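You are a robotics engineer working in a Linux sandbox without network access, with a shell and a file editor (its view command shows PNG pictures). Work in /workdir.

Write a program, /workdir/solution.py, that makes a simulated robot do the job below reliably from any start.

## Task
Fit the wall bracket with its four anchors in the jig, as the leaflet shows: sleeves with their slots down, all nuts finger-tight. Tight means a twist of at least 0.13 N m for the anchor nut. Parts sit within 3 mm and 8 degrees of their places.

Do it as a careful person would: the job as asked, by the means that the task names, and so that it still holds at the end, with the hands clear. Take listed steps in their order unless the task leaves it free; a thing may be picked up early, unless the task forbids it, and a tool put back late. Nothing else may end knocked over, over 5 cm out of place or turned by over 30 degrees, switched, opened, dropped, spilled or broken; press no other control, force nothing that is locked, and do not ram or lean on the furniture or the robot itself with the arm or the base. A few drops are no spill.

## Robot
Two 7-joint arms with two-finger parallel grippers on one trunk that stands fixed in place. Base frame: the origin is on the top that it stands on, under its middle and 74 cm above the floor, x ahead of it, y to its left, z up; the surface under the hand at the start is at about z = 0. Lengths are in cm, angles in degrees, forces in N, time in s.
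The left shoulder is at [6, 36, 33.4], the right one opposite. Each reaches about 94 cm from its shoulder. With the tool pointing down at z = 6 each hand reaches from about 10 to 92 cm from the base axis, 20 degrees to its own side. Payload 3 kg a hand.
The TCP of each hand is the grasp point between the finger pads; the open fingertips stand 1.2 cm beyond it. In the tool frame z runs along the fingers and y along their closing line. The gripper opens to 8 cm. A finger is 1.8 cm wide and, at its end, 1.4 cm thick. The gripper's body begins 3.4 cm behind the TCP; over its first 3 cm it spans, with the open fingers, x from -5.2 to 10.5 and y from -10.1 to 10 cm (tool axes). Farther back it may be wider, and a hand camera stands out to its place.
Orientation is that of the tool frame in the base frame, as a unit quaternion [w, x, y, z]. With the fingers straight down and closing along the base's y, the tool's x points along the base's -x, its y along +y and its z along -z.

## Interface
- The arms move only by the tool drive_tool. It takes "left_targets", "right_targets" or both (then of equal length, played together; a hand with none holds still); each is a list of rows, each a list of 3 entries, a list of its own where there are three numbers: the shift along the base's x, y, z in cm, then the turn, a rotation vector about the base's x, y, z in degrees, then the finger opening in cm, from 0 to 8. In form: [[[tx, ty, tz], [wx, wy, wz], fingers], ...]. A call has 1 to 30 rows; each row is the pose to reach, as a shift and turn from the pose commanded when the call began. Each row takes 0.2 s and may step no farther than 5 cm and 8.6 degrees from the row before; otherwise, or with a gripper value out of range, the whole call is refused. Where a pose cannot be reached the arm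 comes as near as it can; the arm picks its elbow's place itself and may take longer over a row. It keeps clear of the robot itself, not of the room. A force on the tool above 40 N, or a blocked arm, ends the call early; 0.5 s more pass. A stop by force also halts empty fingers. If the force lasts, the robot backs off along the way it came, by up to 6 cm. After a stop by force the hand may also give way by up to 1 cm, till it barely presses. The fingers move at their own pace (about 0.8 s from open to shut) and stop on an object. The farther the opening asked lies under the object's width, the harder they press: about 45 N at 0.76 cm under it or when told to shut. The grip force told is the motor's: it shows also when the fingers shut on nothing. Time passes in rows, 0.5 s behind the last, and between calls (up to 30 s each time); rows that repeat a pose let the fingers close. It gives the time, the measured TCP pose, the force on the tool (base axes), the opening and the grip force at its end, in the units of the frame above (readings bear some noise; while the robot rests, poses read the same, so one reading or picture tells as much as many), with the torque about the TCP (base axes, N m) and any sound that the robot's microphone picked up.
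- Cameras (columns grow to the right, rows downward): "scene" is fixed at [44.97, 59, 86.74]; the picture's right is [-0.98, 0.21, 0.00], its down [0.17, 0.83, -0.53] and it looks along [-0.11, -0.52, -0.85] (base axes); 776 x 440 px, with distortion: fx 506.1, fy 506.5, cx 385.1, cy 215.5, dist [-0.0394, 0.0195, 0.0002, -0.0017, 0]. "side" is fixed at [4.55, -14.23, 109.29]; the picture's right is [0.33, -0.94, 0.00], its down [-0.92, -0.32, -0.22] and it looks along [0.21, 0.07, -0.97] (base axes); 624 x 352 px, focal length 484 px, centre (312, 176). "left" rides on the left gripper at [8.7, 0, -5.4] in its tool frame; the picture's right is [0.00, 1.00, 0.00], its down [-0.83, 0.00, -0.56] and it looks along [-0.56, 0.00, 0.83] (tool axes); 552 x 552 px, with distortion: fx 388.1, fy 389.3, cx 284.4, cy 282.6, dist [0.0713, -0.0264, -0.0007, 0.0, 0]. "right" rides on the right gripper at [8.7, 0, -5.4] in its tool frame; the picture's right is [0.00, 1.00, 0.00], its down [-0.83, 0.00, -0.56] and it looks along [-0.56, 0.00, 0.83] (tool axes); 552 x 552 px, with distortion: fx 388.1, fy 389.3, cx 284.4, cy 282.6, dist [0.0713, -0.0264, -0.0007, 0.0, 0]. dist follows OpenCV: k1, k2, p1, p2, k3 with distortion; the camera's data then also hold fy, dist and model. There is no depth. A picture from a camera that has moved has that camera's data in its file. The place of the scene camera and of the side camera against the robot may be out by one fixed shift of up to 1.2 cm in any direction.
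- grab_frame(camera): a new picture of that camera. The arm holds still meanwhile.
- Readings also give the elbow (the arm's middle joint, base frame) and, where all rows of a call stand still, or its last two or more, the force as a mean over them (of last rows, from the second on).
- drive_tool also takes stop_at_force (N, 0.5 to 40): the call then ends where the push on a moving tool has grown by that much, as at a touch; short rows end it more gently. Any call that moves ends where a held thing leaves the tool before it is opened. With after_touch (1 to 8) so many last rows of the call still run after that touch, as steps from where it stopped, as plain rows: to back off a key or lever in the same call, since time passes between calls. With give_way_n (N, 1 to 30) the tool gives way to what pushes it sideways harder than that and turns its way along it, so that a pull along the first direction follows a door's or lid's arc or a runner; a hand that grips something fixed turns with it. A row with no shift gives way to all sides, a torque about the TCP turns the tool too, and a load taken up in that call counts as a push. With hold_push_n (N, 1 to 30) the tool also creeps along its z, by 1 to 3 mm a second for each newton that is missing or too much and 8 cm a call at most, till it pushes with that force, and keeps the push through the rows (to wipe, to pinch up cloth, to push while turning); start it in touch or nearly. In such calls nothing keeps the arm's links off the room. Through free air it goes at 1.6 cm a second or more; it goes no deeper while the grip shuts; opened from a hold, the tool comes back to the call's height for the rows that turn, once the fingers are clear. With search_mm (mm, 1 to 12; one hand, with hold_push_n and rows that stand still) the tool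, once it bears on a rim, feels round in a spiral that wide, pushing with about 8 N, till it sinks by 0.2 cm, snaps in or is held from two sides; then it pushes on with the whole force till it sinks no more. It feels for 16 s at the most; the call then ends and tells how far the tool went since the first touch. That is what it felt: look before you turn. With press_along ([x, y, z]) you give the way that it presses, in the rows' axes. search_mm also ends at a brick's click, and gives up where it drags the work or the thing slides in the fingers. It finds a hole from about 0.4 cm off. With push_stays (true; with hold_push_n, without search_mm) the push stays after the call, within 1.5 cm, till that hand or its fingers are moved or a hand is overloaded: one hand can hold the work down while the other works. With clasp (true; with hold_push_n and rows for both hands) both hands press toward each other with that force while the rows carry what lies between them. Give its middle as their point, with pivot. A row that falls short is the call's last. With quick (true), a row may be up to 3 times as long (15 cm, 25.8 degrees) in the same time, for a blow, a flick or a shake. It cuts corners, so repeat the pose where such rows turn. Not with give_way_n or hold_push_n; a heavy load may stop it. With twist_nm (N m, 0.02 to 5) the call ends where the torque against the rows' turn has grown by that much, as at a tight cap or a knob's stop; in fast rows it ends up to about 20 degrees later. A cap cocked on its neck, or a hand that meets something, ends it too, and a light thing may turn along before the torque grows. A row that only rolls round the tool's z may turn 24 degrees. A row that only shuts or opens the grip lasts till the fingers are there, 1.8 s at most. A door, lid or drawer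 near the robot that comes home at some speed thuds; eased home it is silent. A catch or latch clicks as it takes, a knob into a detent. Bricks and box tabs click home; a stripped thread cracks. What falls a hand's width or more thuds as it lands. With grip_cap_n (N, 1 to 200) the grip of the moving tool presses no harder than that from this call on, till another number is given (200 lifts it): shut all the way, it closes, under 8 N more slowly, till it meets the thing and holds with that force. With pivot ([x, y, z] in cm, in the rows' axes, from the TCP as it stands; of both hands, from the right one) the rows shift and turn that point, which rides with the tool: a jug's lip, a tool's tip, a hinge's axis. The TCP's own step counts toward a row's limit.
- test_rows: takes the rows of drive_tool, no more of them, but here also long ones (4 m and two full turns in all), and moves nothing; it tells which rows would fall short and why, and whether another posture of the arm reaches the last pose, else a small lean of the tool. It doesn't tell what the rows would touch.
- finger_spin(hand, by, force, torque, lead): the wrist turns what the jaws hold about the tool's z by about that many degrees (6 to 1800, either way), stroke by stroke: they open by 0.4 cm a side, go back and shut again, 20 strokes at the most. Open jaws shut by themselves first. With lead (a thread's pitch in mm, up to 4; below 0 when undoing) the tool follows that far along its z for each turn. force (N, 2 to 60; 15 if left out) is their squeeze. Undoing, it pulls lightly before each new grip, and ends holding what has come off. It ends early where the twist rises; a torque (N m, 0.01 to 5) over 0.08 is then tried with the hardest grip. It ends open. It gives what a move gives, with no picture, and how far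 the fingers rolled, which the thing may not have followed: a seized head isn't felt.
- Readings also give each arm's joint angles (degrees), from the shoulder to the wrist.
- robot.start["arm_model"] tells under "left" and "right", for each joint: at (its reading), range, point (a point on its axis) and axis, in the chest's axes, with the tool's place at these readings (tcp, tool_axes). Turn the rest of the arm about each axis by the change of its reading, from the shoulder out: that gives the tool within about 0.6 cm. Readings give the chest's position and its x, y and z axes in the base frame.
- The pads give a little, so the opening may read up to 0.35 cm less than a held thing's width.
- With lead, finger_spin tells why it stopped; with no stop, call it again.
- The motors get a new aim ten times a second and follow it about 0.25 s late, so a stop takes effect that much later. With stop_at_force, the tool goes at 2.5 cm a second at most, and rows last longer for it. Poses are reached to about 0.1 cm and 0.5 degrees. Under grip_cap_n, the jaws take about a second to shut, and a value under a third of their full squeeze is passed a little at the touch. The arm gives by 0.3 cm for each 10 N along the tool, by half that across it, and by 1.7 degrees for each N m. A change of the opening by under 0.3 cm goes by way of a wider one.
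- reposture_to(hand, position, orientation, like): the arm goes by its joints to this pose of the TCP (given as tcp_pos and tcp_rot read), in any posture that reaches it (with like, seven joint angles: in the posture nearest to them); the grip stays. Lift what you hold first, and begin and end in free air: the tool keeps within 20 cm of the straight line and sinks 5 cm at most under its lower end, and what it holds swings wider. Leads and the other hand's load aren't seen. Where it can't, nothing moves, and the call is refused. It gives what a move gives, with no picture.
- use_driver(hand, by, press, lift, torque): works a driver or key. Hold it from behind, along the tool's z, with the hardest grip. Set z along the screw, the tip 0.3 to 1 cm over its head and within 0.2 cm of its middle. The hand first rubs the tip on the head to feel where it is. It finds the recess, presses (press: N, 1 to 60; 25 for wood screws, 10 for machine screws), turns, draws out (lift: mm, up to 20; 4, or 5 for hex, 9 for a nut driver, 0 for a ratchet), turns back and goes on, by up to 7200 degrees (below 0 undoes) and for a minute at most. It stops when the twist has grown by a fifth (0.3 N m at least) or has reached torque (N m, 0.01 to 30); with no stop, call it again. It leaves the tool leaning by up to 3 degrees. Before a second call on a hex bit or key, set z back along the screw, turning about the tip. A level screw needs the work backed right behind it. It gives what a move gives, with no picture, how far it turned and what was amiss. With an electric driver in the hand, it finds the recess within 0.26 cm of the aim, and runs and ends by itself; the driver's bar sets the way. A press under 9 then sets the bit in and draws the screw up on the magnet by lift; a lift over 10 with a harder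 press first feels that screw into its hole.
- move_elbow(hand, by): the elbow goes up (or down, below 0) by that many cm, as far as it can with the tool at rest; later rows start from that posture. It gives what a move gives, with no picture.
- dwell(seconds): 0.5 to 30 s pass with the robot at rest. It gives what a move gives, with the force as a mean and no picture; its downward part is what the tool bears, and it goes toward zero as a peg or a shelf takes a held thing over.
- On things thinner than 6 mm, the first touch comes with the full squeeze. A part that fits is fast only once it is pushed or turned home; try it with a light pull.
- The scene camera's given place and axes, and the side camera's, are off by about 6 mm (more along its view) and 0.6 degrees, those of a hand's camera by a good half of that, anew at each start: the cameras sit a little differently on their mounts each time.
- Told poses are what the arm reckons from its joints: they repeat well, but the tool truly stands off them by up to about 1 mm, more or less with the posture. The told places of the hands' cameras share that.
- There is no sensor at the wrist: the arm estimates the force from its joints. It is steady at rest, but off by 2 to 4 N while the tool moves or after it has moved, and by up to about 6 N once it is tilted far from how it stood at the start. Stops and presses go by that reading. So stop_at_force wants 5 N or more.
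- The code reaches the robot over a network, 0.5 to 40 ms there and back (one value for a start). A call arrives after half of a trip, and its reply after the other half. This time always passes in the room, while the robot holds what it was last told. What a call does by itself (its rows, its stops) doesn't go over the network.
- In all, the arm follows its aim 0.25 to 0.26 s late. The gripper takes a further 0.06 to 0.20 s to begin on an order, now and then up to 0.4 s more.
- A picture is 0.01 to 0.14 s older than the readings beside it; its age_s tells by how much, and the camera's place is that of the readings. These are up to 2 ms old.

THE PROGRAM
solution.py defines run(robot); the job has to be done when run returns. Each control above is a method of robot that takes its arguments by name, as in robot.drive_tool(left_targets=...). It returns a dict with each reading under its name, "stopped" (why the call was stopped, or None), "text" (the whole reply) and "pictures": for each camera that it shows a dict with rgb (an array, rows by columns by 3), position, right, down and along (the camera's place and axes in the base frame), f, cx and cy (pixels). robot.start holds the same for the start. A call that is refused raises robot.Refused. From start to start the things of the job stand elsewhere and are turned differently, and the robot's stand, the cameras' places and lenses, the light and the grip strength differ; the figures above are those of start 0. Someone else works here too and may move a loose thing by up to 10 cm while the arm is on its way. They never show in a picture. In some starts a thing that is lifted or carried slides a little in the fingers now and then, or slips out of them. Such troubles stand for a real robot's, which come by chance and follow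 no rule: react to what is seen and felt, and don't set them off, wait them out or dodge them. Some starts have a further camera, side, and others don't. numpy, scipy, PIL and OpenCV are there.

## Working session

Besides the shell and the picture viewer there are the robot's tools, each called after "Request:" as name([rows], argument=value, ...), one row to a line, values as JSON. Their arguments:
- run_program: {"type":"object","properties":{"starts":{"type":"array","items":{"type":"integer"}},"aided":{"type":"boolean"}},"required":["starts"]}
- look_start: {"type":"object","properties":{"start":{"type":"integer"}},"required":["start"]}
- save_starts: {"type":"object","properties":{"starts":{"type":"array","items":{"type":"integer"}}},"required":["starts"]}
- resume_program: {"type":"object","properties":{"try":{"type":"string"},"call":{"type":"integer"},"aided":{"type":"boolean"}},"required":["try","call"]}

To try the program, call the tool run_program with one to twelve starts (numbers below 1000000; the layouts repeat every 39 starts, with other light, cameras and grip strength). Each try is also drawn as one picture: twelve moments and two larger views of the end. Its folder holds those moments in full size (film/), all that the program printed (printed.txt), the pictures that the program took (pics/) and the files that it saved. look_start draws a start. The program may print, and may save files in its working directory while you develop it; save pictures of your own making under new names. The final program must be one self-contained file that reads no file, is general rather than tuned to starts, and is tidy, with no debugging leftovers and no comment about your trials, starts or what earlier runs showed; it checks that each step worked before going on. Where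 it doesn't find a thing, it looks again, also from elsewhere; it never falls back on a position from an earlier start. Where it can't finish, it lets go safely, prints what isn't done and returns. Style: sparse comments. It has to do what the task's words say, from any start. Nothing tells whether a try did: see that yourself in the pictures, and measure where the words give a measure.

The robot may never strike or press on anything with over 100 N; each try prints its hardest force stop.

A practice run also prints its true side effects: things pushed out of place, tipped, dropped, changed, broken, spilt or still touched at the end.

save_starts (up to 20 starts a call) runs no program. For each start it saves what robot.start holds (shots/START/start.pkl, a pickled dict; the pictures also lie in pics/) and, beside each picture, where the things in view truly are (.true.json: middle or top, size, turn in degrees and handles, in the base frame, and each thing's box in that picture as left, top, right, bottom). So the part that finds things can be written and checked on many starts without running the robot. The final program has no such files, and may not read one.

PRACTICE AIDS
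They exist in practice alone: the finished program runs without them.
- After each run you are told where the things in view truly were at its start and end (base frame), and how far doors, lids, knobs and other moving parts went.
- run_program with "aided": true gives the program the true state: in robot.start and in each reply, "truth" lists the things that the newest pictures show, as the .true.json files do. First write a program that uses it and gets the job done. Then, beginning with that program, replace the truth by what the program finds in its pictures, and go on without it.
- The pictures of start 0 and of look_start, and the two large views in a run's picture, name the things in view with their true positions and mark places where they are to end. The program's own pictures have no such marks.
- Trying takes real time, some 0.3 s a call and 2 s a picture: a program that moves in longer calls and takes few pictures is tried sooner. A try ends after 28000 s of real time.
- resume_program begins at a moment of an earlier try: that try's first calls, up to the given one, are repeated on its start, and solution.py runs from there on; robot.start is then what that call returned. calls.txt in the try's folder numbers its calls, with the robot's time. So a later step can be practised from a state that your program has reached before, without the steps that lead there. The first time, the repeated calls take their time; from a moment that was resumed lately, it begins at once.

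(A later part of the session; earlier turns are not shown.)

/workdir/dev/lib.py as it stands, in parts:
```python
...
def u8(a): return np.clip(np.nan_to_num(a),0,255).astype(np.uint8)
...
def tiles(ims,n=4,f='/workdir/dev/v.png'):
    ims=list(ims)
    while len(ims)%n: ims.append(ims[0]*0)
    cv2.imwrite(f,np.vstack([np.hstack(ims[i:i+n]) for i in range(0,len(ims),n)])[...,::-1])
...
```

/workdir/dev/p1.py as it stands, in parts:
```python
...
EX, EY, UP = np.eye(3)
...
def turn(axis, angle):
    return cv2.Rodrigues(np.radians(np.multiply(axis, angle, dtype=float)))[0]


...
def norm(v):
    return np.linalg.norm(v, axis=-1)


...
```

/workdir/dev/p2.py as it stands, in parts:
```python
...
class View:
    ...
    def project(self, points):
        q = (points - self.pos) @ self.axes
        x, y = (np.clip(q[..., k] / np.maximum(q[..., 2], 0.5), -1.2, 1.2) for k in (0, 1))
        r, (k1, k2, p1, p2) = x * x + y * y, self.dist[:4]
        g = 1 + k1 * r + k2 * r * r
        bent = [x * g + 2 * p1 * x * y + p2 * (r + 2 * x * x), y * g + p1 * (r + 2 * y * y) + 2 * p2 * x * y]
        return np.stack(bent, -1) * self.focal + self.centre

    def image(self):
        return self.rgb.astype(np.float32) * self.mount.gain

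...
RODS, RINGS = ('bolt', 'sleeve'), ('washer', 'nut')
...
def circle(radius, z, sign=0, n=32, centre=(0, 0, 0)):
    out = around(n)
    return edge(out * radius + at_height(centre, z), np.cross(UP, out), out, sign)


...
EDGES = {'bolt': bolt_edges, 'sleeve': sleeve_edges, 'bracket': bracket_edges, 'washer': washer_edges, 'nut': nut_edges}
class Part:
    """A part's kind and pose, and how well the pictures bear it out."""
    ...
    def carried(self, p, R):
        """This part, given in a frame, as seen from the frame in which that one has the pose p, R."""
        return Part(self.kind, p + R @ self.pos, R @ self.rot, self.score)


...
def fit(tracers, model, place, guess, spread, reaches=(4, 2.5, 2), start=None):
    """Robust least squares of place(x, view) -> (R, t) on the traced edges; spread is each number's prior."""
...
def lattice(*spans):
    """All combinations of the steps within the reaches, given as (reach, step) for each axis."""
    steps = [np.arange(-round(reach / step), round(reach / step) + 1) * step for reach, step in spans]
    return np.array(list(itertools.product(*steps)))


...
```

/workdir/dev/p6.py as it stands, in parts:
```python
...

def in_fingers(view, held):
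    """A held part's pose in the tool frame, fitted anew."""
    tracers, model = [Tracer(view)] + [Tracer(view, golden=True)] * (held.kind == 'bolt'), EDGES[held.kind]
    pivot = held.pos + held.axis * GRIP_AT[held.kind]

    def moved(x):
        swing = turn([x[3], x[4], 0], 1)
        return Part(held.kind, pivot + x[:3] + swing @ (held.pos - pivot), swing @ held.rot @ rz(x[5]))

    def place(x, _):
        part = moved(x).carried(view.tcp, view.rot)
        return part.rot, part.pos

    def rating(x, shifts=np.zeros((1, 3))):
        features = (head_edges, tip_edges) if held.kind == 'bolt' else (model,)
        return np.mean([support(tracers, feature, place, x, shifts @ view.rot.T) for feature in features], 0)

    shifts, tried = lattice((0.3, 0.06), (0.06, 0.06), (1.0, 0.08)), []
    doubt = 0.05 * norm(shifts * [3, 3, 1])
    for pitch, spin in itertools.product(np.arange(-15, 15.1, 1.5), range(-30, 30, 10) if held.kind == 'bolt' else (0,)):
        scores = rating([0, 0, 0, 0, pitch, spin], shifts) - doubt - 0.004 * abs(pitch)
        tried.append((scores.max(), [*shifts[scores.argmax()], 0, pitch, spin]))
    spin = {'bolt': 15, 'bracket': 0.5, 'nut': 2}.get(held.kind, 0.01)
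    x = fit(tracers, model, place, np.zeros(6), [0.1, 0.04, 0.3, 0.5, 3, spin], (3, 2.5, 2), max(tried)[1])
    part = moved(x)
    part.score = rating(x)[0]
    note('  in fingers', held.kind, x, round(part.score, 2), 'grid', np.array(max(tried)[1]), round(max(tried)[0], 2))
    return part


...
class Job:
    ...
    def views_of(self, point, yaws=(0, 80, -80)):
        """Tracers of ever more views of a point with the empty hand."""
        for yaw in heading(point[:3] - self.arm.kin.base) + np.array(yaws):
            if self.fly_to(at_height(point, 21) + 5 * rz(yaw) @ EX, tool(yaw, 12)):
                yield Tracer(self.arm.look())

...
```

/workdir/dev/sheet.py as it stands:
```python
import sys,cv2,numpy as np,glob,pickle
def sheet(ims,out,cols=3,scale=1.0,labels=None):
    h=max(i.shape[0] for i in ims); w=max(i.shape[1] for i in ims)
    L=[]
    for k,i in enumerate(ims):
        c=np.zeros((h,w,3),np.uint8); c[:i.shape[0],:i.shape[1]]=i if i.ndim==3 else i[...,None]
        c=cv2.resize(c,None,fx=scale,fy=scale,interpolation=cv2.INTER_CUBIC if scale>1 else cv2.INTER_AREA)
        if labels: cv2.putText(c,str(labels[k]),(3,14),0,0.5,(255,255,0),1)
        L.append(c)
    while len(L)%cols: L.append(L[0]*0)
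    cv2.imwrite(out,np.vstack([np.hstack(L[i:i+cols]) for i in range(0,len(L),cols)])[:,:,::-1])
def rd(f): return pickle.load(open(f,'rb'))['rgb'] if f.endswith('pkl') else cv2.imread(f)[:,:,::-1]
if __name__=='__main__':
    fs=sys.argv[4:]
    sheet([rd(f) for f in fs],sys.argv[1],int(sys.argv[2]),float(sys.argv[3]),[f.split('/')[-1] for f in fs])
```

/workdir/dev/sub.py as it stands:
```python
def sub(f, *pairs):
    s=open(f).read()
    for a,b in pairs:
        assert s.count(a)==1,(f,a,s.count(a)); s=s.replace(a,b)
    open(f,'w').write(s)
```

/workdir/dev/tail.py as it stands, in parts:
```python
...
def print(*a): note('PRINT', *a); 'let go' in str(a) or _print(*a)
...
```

View /workdir/dev/v.png

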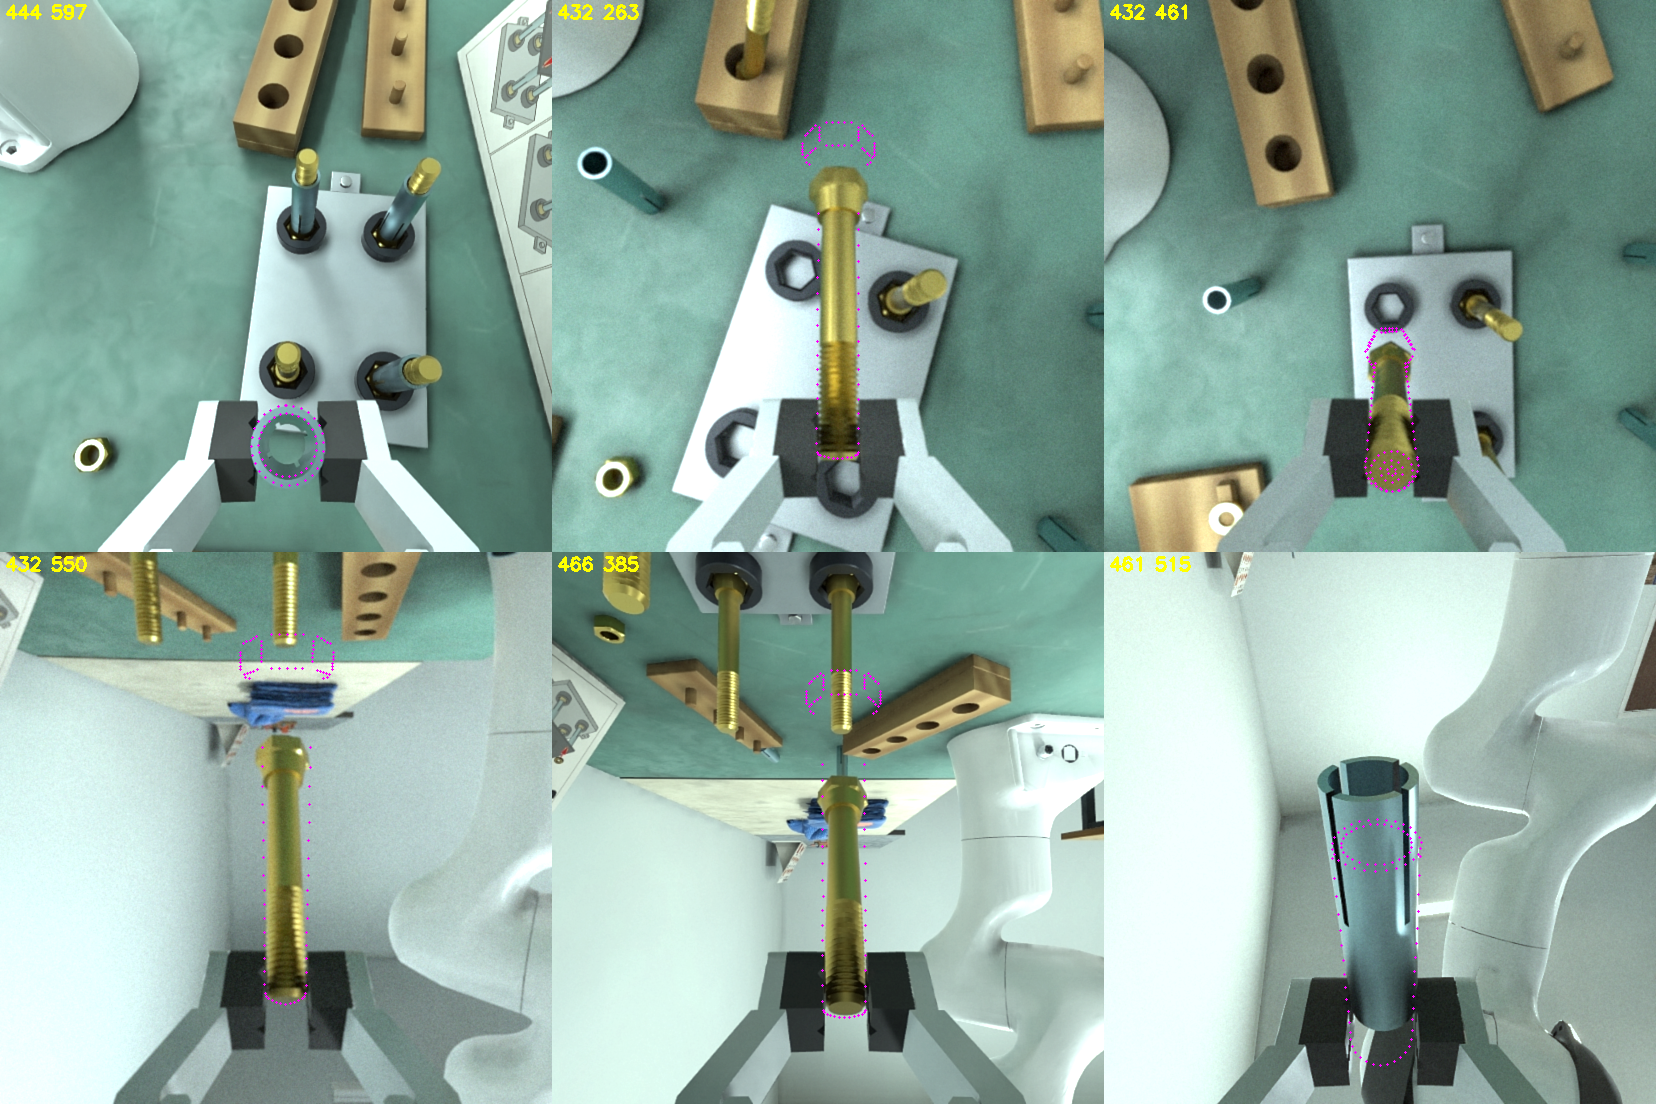

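```bash
cd /workdir/dev; python3 - <<'E'
from sub import sub
sub('p6.py',('''def in_fingers(view, held):
    """A held part's pose in the tool frame, fitted anew."""
''','''def in_fingers(view, held, wide=False):
    """A held part's pose in the tool frame, fitted anew; a wide search allows for a rod that has swung or slid far."""
'''),('''    shifts, tried = lattice((0.3, 0.06), (0.06, 0.06), (1.0, 0.08)), []
    doubt = 0.05 * norm(shifts * [3, 3, 1])
    for pitch, spin in itertools.product(np.arange(-15, 15.1, 1.5), range(-30, 30, 10) if held.kind == 'bolt' else (0,)):
        scores = rating([0, 0, 0, 0, pitch, spin], shifts) - doubt - 0.004 * abs(pitch)
        tried.append((scores.max(), [*shifts[scores.argmax()], 0, pitch, spin]))
    spin = {'bolt': 15, 'bracket': 0.5, 'nut': 2}.get(held.kind, 0.01)
    x = fit(tracers, model, place, np.zeros(6), [0.1, 0.04, 0.3, 0.5, 3, spin], (3, 2.5, 2), max(tried)[1])
''','''    offsets, tried = lattice((0.6, 0.1), (0, 1), (2.0, 0.08)) if wide else lattice((0.3, 0.06), (0.06, 0.06), (1.0, 0.08)), []
    swings, spins = np.arange(-15, 15.1, 1.5) if not wide else np.arange(-60, 60.1, 2), range(-30, 30, 10) if held.kind == 'bolt' else (0,)
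    lengthwise = np.degrees(np.arctan2(held.axis[0], held.axis[2])) if held.kind in RODS else None
    for pitch, spin in itertools.product(swings, spins):
        shifts = offsets if lengthwise is None else offsets @ turn(EY, lengthwise + pitch).T
        doubt = (0.05 * norm(offsets * [3, 3, 1]) + 0.004 * abs(pitch)) / (1 + 3 * wide)
        scores = rating([0, 0, 0, 0, pitch, spin], shifts) - doubt
        tried.append((scores.max(), [*shifts[scores.argmax()], 0, pitch, spin]))
    start, spin = np.array(max(tried)[1]), {'bolt': 15, 'bracket': 0.5, 'nut': 2}.get(held.kind, 0.01)
    x = fit(tracers, model, place, start * wide, [0.1, 0.04, 0.3, 0.5, 3, spin], (3, 2.5, 2), start)
'''))
E
cat > t_if.py <<'E'
from lib import *
import lib
lib.VERBOSE=False
for run in sys.argv[1:]:
    st,V=views_of(run,lambda p:p['held'] and p['held'][0] in RODS and 'check_load' in p['by'])
    last=None
    for p,v in V:
        h=Part(*p['held']); w=h.carried(v.tcp,v.rot)
        T=[t for t in p['truth'] or [] if t['name'].split()[-1]==h.kind and norm(t['centre']-w.middle)<4]
        if not T or abs(h.axis[1])>.5: continue
        if last is not None and norm(h.axis-last)<.003 and p['call']<lastcall+30: lastcall=p['call']; continue
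        last=h.axis; lastcall=p['call']
        t=T[0]; off=norm(t['centre']-w.middle); o=''
        for wide in (False,True):
            t0=time.time(); g=in_fingers(v,h,wide); gw=g.carried(v.tcp,v.rot)
            o+=' | s%.2f off %.2f t%.0f (%.1fs)'%(g.score,norm(t['centre']-gw.middle),gw.tilt,time.time()-t0)
        print(run[-3:],p['call'],h.kind,'ax',h.axis,'off %.2f'%off,'t',t['tilt'],o,flush=True)
E
(python3 t_if.py 024_start444 024_start432 024_start458 024_start449 > a.txt &  python3 t_if.py 024_start466 024_start461 024_start462 024_start445 > b.txt; wait); cat a.txt b.txt
```

```text
444 125 bolt ax [ 0.  0. -1.] off 0.14 t 1  | s0.38 off 0.17 t0 (2.3s) | s0.36 off 0.72 t8 (5.5s)
444 145 bolt ax [ 0.34  0.   -0.94] off 0.13 t 1  | s0.52 off 0.16 t0 (2.5s) | s0.51 off 0.11 t1 (5.4s)
444 224 bolt ax [ 0.34 -0.   -0.94] off 0.14 t 1  | s0.51 off 0.14 t1 (2.5s) | s0.50 off 0.16 t1 (6.0s)
444 312 bolt ax [ 1.   -0.   -0.01] off 0.20 t 101  | s0.52 off 0.09 t102 (3.7s) | s0.62 off 0.12 t101 (5.5s)
444 332 bolt ax [ 1. -0.  0.] off 0.30 t 3  | s0.16 off 0.23 t1 (1.3s) | s0.35 off 3.70 t38 (3.2s)
444 434 bolt ax [ 0.  0. -1.] off 0.15 t 1  | s0.44 off 0.08 t1 (2.3s) | s0.47 off 0.13 t1 (6.2s)
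444 436 bolt ax [-0.02  0.   -1.  ] off 0.09 t 1  | s0.53 off 0.14 t1 (2.5s) | s0.53 off 0.19 t0 (5.6s)
444 463 sleeve ax [ 0.34 -0.   -0.94] off 0.06 t 0  | s0.59 off 0.13 t1 (0.1s) | s0.59 off 0.14 t1 (0.3s)
444 465 sleeve ax [ 0.35 -0.   -0.94] off 0.08 t 1  | s0.55 off 0.12 t0 (0.1s) | s0.55 off 0.12 t0 (0.3s)
444 489 sleeve ax [-0. -0. -1.] off 0.24 t 0  | s0.67 off 0.11 t1 (0.2s) | s0.67 off 0.11 t1 (0.3s)
444 491 sleeve ax [ 0.01  0.   -1.  ] off 0.07 t 1  | s0.67 off 0.11 t0 (0.2s) | s0.67 off 0.11 t0 (0.3s)
444 512 sleeve ax [ 0.5   0.   -0.87] off 0.10 t 0  | s0.54 off 0.18 t1 (0.2s) | s0.54 off 0.22 t1 (0.3s)
444 591 sleeve ax [ 0.83  0.   -0.56] off 0.17 t 1  | s0.35 off 0.30 t4 (0.1s) | s0.51 off 0.32 t4 (0.3s)
444 597 sleeve ax [ 0.79  0.   -0.62] off 0.32 t 4  | s0.48 off 0.26 t2 (0.2s) | s0.48 off 0.36 t1 (0.4s)
444 605 sleeve ax [ 0.81  0.   -0.58] off 0.20 t 2  | s0.52 off 0.34 t2 (0.1s) | s0.52 off 0.22 t1 (0.3s)
444 612 sleeve ax [ 0.82  0.   -0.57] off 0.26 t 1  | s0.50 off 0.27 t0 (0.1s) | s0.53 off 0.48 t4 (0.3s)
432 178 bolt ax [ 0.34  0.   -0.94] off 0.17 t 0  | s0.48 off 0.16 t0 (2.4s) | s0.48 off 0.09 t0 (4.9s)
432 180 bolt ax [ 0.34  0.   -0.94] off 0.11 t 0  | s0.52 off 0.10 t0 (2.4s) | s0.52 off 0.10 t0 (5.4s)
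432 263 bolt ax [-0.77 -0.   -0.64] off 1.25 t 74  | s0.38 off 0.14 t75 (2.3s) | s0.50 off 0.05 t73 (5.5s)
432 282 bolt ax [ 0.  0. -1.] off 0.10 t 0  | s0.41 off 0.13 t0 (2.1s) | s0.41 off 0.13 t0 (5.2s)
432 461 bolt ax [ 0.47  0.   -0.89] off 0.36 t 4  | s0.53 off 0.10 t4 (2.3s) | s0.51 off 0.26 t4 (5.0s)
432 463 bolt ax [ 0.53  0.   -0.85] off 0.04 t 1  | s0.36 off 0.08 t1 (2.2s) | s0.36 off 0.08 t1 (5.0s)
432 550 bolt ax [-0.93 -0.   -0.37] off 3.06 t 44  | s0.23 off 3.71 t10 (2.2s) | s0.47 off 0.17 t44 (5.9s)
432 662 bolt ax [ 0.99  0.   -0.16] off 0.16 t 1  | s0.46 off 0.14 t1 (1.8s) | s0.46 off 0.21 t1 (4.8s)
432 742 sleeve ax [ 0.  0. -1.] off 0.09 t 0  | s0.64 off 0.10 t0 (0.2s) | s0.64 off 0.10 t0 (0.3s)
432 788 sleeve ax [-0.34 -0.   -0.94] off 0.09 t 1  | s0.69 off 0.17 t1 (0.1s) | s0.75 off 0.22 t6 (0.3s)
458 85 sleeve ax [ 0.  0. -1.] off 0.19 t 0  | s0.66 off 0.11 t0 (0.2s) | s0.66 off 0.11 t0 (0.3s)
458 104 bolt ax [ 0.34 -0.   -0.94] off 0.37 t 0  | s0.43 off 0.29 t0 (2.6s) | s0.41 off 0.22 t0 (5.3s)
458 155 bolt ax [ 0.34 -0.   -0.94] off 0.10 t 1  | s0.51 off 0.03 t1 (2.4s) | s0.51 off 0.04 t1 (5.1s)
458 182 bolt ax [ 0.5  -0.   -0.87] off 0.10 t 0  | s0.40 off 0.12 t0 (2.1s) | s0.40 off 0.12 t0 (4.7s)
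458 261 sleeve ax [ 0.5   0.   -0.87] off 0.10 t 1  | s0.55 off 0.11 t1 (0.1s) | s0.55 off 0.12 t1 (0.3s)
458 281 sleeve ax [ 0.75  0.   -0.67] off 0.20 t 0  | s0.29 off 0.18 t0 (0.1s) | s0.28 off 0.47 t1 (0.3s)
458 303 sleeve ax [ 0.  0. -1.] off 0.15 t 0  | s0.54 off 0.12 t0 (0.1s) | s0.54 off 0.12 t0 (0.3s)
458 375 sleeve ax [ 0. -0. -1.] off 0.08 t 1  | s0.57 off 0.07 t0 (0.2s) | s0.57 off 0.07 t0 (0.3s)
458 403 sleeve ax [-0.  0. -1.] off 0.17 t 0  | s0.45 off 0.17 t1 (0.2s) | s0.45 off 0.17 t1 (0.3s)
458 488 sleeve ax [ 0.  0. -1.] off 0.24 t 0  | s0.65 off 0.20 t0 (0.2s) | s0.66 off 0.20 t0 (0.3s)
458 525 sleeve ax [-0.62  0.   -0.79] off 0.45 t 90  | s0.36 off 0.26 t92 (0.2s) | s0.21 off 1.72 t74 (0.4s)
458 546 bolt ax [ 0.  0. -1.] off 0.18 t 0  | s0.45 off 0.22 t1 (2.2s) | s0.45 off 0.22 t1 (5.3s)
449 88 sleeve ax [-1.  0.  0.] off 0.11 t 90  | s0.55 off 0.09 t90 (0.2s) | s0.55 off 0.10 t90 (0.3s)
449 111 bolt ax [-0.34 -0.   -0.94] off 0.14 t 0  | s0.29 off 0.22 t2 (2.3s) | s0.19 off 1.06 t3 (6.7s)
449 196 bolt ax [ 0.34  0.   -0.94] off 0.06 t 0  | s0.42 off 0.06 t0 (2.4s) | s0.44 off 0.19 t1 (5.2s)
449 285 bolt ax [ 0.98 -0.    0.17] off 0.09 t 101  | s0.34 off 0.12 t102 (2.2s) | s0.24 off 1.22 t86 (5.2s)
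449 307 bolt ax [-0.75  0.   -0.67] off 0.17 t 2  | s0.48 off 0.12 t0 (2.1s) | s0.48 off 0.10 t1 (6.1s)
449 330 bolt ax [-0.34 -0.   -0.94] off 0.10 t 0  | s0.43 off 0.12 t0 (2.4s) | s0.43 off 0.12 t0 (6.8s)
449 412 sleeve ax [-0.34  0.   -0.94] off 0.25 t 1  | s0.69 off 0.17 t2 (0.1s) | s0.69 off 0.15 t2 (0.3s)
449 433 sleeve ax [ 0.  0. -1.] off 0.09 t 0  | s0.68 off 0.09 t0 (0.2s) | s0.68 off 0.09 t0 (0.3s)
449 461 sleeve ax [ 0.01 -0.   -1.  ] off 0.09 t 1  | s0.60 off 0.10 t0 (0.2s) | s0.60 off 0.10 t0 (0.3s)
449 483 sleeve ax [ 0.34  0.   -0.94] off 0.12 t 0  | s0.65 off 0.16 t0 (0.1s) | s0.65 off 0.19 t1 (0.3s)
449 508 sleeve ax [ 1. -0.  0.] off 0.94 t 1  | s0.35 off 0.48 t6 (0.2s) | s0.49 off 0.41 t19 (0.5s)
449 682 sleeve ax [ 0.  0. -1.] off 0.05 t 0  | s0.60 off 0.05 t0 (0.2s) | s0.60 off 0.06 t0 (0.3s)
449 735 bolt ax [ 0.  0. -1.] off 0.10 t 0  | s0.41 off 0.13 t0 (2.2s) | s0.40 off 0.13 t0 (5.9s)
466 109 bolt ax [ 0. -0. -1.] off 0.06 t 1  | s0.39 off 0.14 t0 (2.3s) | s0.41 off 0.13 t0 (5.4s)
466 199 bolt ax [ 0. -0. -1.] off 0.09 t 0  | s0.36 off 0.13 t0 (2.5s) | s0.37 off 0.15 t0 (5.5s)
466 241 bolt ax [-1.   -0.    0.06] off 0.24 t 93  | s0.53 off 0.18 t93 (2.2s) | s0.37 off 1.14 t109 (4.7s)
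466 385 bolt ax [-0.78  0.   -0.63] off 3.01 t 40  | s0.28 off 3.01 t1 (2.4s) | s0.43 off 0.05 t41 (6.0s)
466 501 bolt ax [-0.77  0.   -0.64] off 2.67 t 37  | s0.29 off 2.62 t1 (2.3s) | s0.39 off 0.19 t30 (6.0s)
466 620 bolt ax [-0.77 -0.   -0.64] off 1.28 t 23  | s0.26 off 1.21 t1 (2.3s) | s0.41 off 0.18 t20 (6.2s)
461 88 sleeve ax [ 0. -0. -1.] off 0.10 t 0  | s0.60 off 0.12 t1 (0.2s) | s0.59 off 0.11 t0 (0.3s)
461 111 bolt ax [-0. -0. -1.] off 0.12 t 1  | s0.33 off 0.12 t0 (2.2s) | s0.33 off 0.13 t0 (5.3s)
461 196 bolt ax [-0.   -0.01 -1.  ] off 0.11 t 0  | s0.43 off 0.13 t0 (2.7s) | s0.43 off 0.12 t0 (5.1s)
461 281 bolt ax [-0.  0. -1.] off 0.06 t 0  | s0.41 off 0.09 t0 (2.1s) | s0.41 off 0.09 t0 (5.1s)
461 304 bolt ax [ 0.34  0.   -0.94] off 0.05 t 0  | s0.50 off 0.07 t0 (2.2s) | s0.50 off 0.16 t0 (4.7s)
461 388 sleeve ax [-0.  0. -1.] off 0.13 t 0  | s0.68 off 0.11 t1 (0.2s) | s0.68 off 0.11 t1 (0.3s)
461 472 sleeve ax [ 0.  0. -1.] off 0.13 t 0  | s0.63 off 0.11 t1 (0.2s) | s0.63 off 0.11 t1 (0.3s)
461 493 sleeve ax [ 0.5   0.   -0.87] off 0.12 t 0  | s0.57 off 0.24 t0 (0.1s) | s0.57 off 0.27 t1 (0.3s)
461 515 sleeve ax [-1.  0. -0.] off 1.43 t 2  | s0.25 off 1.16 t0 (0.2s) | s0.56 off 1.48 t31 (0.3s)
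461 517 sleeve ax [-1.    0.    0.03] off 1.17 t 2  | s0.46 off 0.98 t3 (0.2s) | s0.54 off 2.13 t32 (0.3s)
461 586 sleeve ax [1. 0. 0.] off 1.27 t 1  | s0.35 off 1.64 t8 (0.1s) | s0.74 off 1.97 t33 (0.2s)
461 654 sleeve ax [ 0.  0. -1.] off 0.16 t 0  | s0.63 off 0.14 t0 (0.2s) | s0.63 off 0.13 t0 (0.3s)
461 724 sleeve ax [-0.64 -0.   -0.77] off 0.12 t 90  | s0.73 off 0.11 t91 (0.1s) | s0.73 off 0.11 t92 (0.4s)
461 745 bolt ax [ 0.  0. -1.] off 0.07 t 0  | s0.44 off 0.05 t0 (2.2s) | s0.44 off 0.05 t0 (5.3s)
462 87 sleeve ax [-0. -0. -1.] off 0.10 t 0  | s0.66 off 0.08 t0 (0.2s) | s0.65 off 0.08 t0 (0.3s)
462 180 bolt ax [-0.  0. -1.] off 0.06 t 0  | s0.43 off 0.10 t0 (2.2s) | s0.38 off 0.27 t1 (5.7s)
462 268 bolt ax [ 0.  0. -1.] off 0.18 t 0  | s0.46 off 0.15 t0 (2.3s) | s0.45 off 0.10 t0 (5.9s)
462 447 bolt ax [ 1.    0.   -0.07] off 0.29 t 4  | s0.40 off 0.05 t4 (1.7s) | s0.12 off 2.38 t30 (3.9s)
445 158 bolt ax [-0. -0. -1.] off 0.14 t 1  | s0.46 off 0.20 t0 (2.2s) | s0.45 off 0.25 t0 (5.3s)
445 233 bolt ax [ 0.34  0.   -0.94] off 0.03 t 0  | s0.47 off 0.06 t1 (2.6s) | s0.45 off 0.06 t1 (5.9s)
445 235 bolt ax [ 0.35 -0.   -0.94] off 0.03 t 0  | s0.43 off 0.04 t0 (2.6s) | s0.43 off 0.04 t0 (6.1s)
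445 320 bolt ax [ 0.64 -0.   -0.77] off 0.08 t 0  | s0.45 off 0.09 t0 (2.1s) | s0.43 off 0.32 t1 (4.6s)
```

```bash
cd /workdir/dev; cat > t_if2.py <<'E'
from lib import *
import lib
lib.VERBOSE=True
ims=[]
for run,call in [a.split(':') for a in sys.argv[1:]]:
    st,V=views_of('024_start'+run,lambda p:p['call']==int(call))
    p,v=V[0]; h=Part(*p['held']); im=u8(v.image()*1.2).copy()
    w=h.carried(v.tcp,v.rot)
    t=[t for t in p['truth'] or [] if t['name'].split()[-1]==h.kind and norm(t['centre']-w.middle)<4][0]
    print(t, 'in tool', (t['centre']-v.tcp)@v.rot, 'held', h.middle, 'gap', p['gap'], 'up in tool', v.rot[2])
    for g,c in ((h,(255,0,255)),(in_fingers(v,h,True),(255,255,0))):
        w=g.carried(v.tcp,v.rot); print(g,g.axis)
        e=EDGES[h.kind]((v.pos-w.pos)@w.rot); px=v.project(e[:,:3]@w.rot.T+w.pos)
        for q in px: cv2.circle(im,(int(q[0]),int(q[1])),1,c,-1)
    cv2.putText(im,f'{run} {call}',(5,18),0,.6,(255,255,0),2); ims.append(im)
tiles(ims[:6],3)
E
python3 t_if2.py 461:515 461:586 449:508 444:332 462:447 458:525 | cut -c1-330; grep -n "style\|^pick\|lowered\|PRINT\|set aside\|LANDED\|DROP" ../runs/024_start461/log.txt | sed -n 28,60p | cut -c1-190
```

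```text
{'name': 'slotted sleeve', 'centre': [28.9, 3.0, 20.2], 'size': [1.6, 1.6, 6.0], 'yaw': 54.0, 'tilt': 2, 'foot_top_z': [17.2, 23.3]} in tool [ 3.24 -0.08  0.88] held [ 1.82 -0.04  0.72] gap 1.51 up in tool [-1. -0. -0.]
  in fingers sleeve [  0.92   0.05   0.45   0.04 -30.93   0.  ] 0.56 grid [  0.93   0.     0.47   0.   -32.     0.  ] 0.49
<sleeve [ 1.82 -0.04  0.72] y180 t90 s0.00> [-1.  0. -0.]
<sleeve [2.47 0.01 2.14] y180 t121 s0.56> [-0.86  0.   -0.52]
{'name': 'slotted sleeve', 'centre': [28.4, 5.9, 15.0], 'size': [1.6, 1.6, 6.0], 'yaw': 55.0, 'tilt': 1, 'foot_top_z': [12.0, 18.1]} in tool [-3.17  0.03  0.63] held [-1.9   0.    0.53] gap 1.55 up in tool [1.   0.   0.01]
  in fingers sleeve [-1.84  0.01  1.01  0.01 33.18  0.  ] 0.74 grid [-1.75  0.    0.97  0.   32.    0.  ] 0.56
<sleeve [-1.9   0.    0.53] y0 t90 s0.00> [1. 0. 0.]
<sleeve [-3.43  0.01  2.58] y0 t123 s0.74> [ 0.84  0.   -0.54]
{'name': 'slotted sleeve', 'centre': [28.4, 5.8, 21.1], 'size': [1.6, 1.6, 6.0], 'yaw': 115.0, 'tilt': 1, 'foot_top_z': [18.0, 24.1]} in tool [ 2.99 -0.    0.54] held [2.05 0.03 0.59] gap 1.52 up in tool [1.   0.   0.01]
  in fingers sleeve [  0.69  -0.03   0.98  -0.02 -19.76  -0.  ] 0.49 grid [  0.69   0.     0.9    0.   -20.     0.  ] 0.49
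<sleeve [2.05 0.03 0.59] y-0 t90 s0.00> [ 1. -0.  0.]
<sleeve [ 2.86 -0.    0.92] y0 t70 s0.49> [0.94 0.   0.34]
{'name': 'anchor bolt', 'centre': [28.8, 13.0, 17.4], 'size': [1.9, 2.2, 9.4], 'yaw': 81.0, 'tilt': 3, 'foot_top_z': [12.7, 22.1]} in tool [-3.81  0.04  0.66] held [-3.61  0.04  0.44] gap 1.04 up in tool [ 1. -0.  0.]
  in fingers bolt [ -1.21  -0.01   1.69   0.02  38.26 -12.1 ] 0.35 grid [ -1.21   0.     1.7    0.    38.   -10.  ] 0.35
<bolt [-3.61  0.04  0.44] y-0 t90 s0.00> [ 1. -0.  0.]
<bolt [-4.05  0.03  4.36] y0 t128 s0.35> [ 0.79  0.   -0.62]
{'name': 'anchor bolt', 'centre': [29.1, -6.7, 17.6], 'size': [1.9, 2.2, 9.4], 'yaw': 148.0, 'tilt': 4, 'foot_top_z': [12.9, 22.4]} in tool [-3.54  0.06  0.77] held [-3.56 -0.01  0.5 ] gap 1.07 up in tool [ 1.   -0.   -0.07]
  in fingers bolt [-0.33  0.02  0.87  0.02 29.97  0.06] 0.12 grid [-0.32  0.    0.82  0.   30.    0.  ] 0.43
<bolt [-3.56 -0.01  0.5 ] y0 t94 s0.00> [ 1.    0.   -0.07]
<bolt [-3.28  0.01  3.13] y0 t124 s0.12> [ 0.83  0.   -0.56]
{'name': 'slotted sleeve', 'centre': [30.3, 17.3, 13.3], 'size': [1.6, 1.6, 6.0], 'yaw': -60.0, 'tilt': 90, 'foot_top_z': [12.2, 14.5]} in tool [ 0.41 -0.2   3.19] held [0.14 0.   2.89] gap 1.35 up in tool [ 0.79 -0.01 -0.62]
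  in fingers sleeve [ -0.89  -0.03  -0.51   0.2  -16.43  -0.  ] 0.21 grid [ -0.89   0.    -0.59   0.   -16.     0.  ] 0.45
<sleeve [0.14 0.   2.89] y180 t142 s0.00> [-0.62  0.   -0.79]
<sleeve [-1.22 -0.03  2.65] y180 t158 s0.21> [-0.37  0.   -0.93]
534:LANDED sleeve [44.7, 40.7, 0.8] y -66.0 t 90 found <sleeve [44.83 40.54  0.9 ] y24 t90 s0.61> off 0.23
536:  style Style(cost=0.0, pitch=0, yaws=0, width=1.57, slack=1.4, shift=0, lift=0, back=0, down=0, skew=0, pinch=False)
537:pick left <sleeve [44.33 -6.02  3.03] y0 t0 s0.60> yaw -84 pitch 0 cost 0.11 [ 47.61  15.06  -0.   122.74   0.    42.18 -36.39]
566:  lowered sleeve 0 short -0.03 off [-0.03  0.03]
576:  style Style(cost=0.0, pitch=0, yaws=0, width=1.57, slack=1.4, shift=0, lift=0, back=0, down=0, skew=0, pinch=False)
577:pick left <sleeve [46.   27.31  3.03] y-0 t0 s0.65> yaw -24 pitch 0 cost 0.18 [ 12.25  -8.27  -0.01 153.81  -0.    34.44 -11.76]
593:DROP sleeve 1 lift <sleeve [45.95 27.24  9.91] y-0 t0 s0.00>
596:PRINT Trying again: let go
661:LANDED sleeve [44.7, 40.7, 0.8] y -66.0 t 90 found <sleeve [44.85 40.56  0.9 ] y28 t90 s0.66> off 0.23
663:  style Style(cost=0.0, pitch=0, yaws=0, width=1.57, slack=1.4, shift=0, lift=0, back=0, down=0, skew=0, pinch=False)
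664:pick left <sleeve [46.   27.31  3.02] y-0 t0 s0.63> yaw -24 pitch 0 cost 0.12 [ 12.24  -8.26  -0.01 153.81  -0.    34.44 -11.77]
689:  lowered sleeve 1 short -0.05 off [0.   0.04]
700:  style Style(cost=1.5, pitch=30, yaws=0, width=1.57, slack=1.4, shift=0, lift=0, back=0, down=0, skew=0, pinch=False)
701:pick left <sleeve [23.12 48.55  3.  ] y-0 t0 s0.69> yaw 36 pitch 30 cost 2.29 [-36.33 -25.48   0.15 167.18  -0.04  68.29  -0.19]
728:  lowered sleeve 2 short 0.06 off [ 0.01 -0.  ]
738:  style Style(cost=12.35, pitch=0, yaws=0, width=1.57, slack=np.float64(5.387691453623977), shift=0, lift=0.35, back=0, down=0, skew=-60, pinch=False)
739:pick left <sleeve [44.85 40.56  0.9 ] y28 t90 s0.66> yaw -32 pitch 0 cost 12.48 [ -7.67  -2.55  -0.   154.62  -0.    27.91 -39.6 ]
761:PRINT Trying again: a sleeve cannot be brought to its place as it is held
766:set aside sleeve [38.05 46.08  2.21] pitch -1
838:LANDED sleeve [28.9, 3.0, 20.3] y 54.0 t 2 found <sleeve [35.15  2.92  5.89] y0 t0 s0.00> off 15.71
839:LANDED sleeve [34.9, 46.0, 0.8] y -88.0 t 90 found <sleeve [35.01 46.02  0.84] y1 t90 s0.63> off 0.12
841:  style Style(cost=12.0, pitch=0, yaws=0, width=1.57, slack=np.float64(5.387691453623977), shift=0, lift=0, back=0, down=0, skew=60, pinch=False)
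842:pick left <sleeve [35.01 46.02  0.84] y1 t90 s0.63> yaw -119 pitch 0 cost 12.61 [ -18.33   -1.93   -0.02  154.5    -0.     27.42 -137.15]
866:  lowered sleeve 3 short -0.04 off [-0.03 -0.02]
893:PRINT Trying again: a sleeve is not in its place
956:LANDED sleeve [30.3, 8.7, 2.0] y -16.0 t 90 found <sleeve [30.73  8.69  2.16] y74 t90 s0.67> off 0.46
960:  style Style(cost=0.0, pitch=0, yaws=0, width=1.57, slack=1.4, shift=0, lift=0, back=0, down=0, skew=0, pinch=False)
961:pick right <sleeve [35.2  13.11  5.89] y0 t0 s0.00> yaw -36 pitch 0 cost 0.97 [ 59.26  15.44   0.   122.16   0.    42.4   95.27]
978:set aside sleeve [43.99 -5.97  5.25] pitch 0
988:  style Style(cost=0.0, pitch=0, yaws=0, width=1.12, slack=1.4, shift=0, lift=0, back=0, down=0, skew=0, pinch=False)
989:pick right <bolt [35.21 13.23  5.99] y30 t0 s0.00> yaw -24 pitch 0 cost 0.05 [ 59.32  12.31   0.   120.84   0.    46.84  83.32]
1006:set aside bolt [ 40.02 -27.9    8.67] pitch 0
1018:  style Style(cost=0.0, pitch=0, yaws=0, width=1.57, slack=1.4, shift=0, lift=0, back=0, down=0, skew=0, pinch=False)
```

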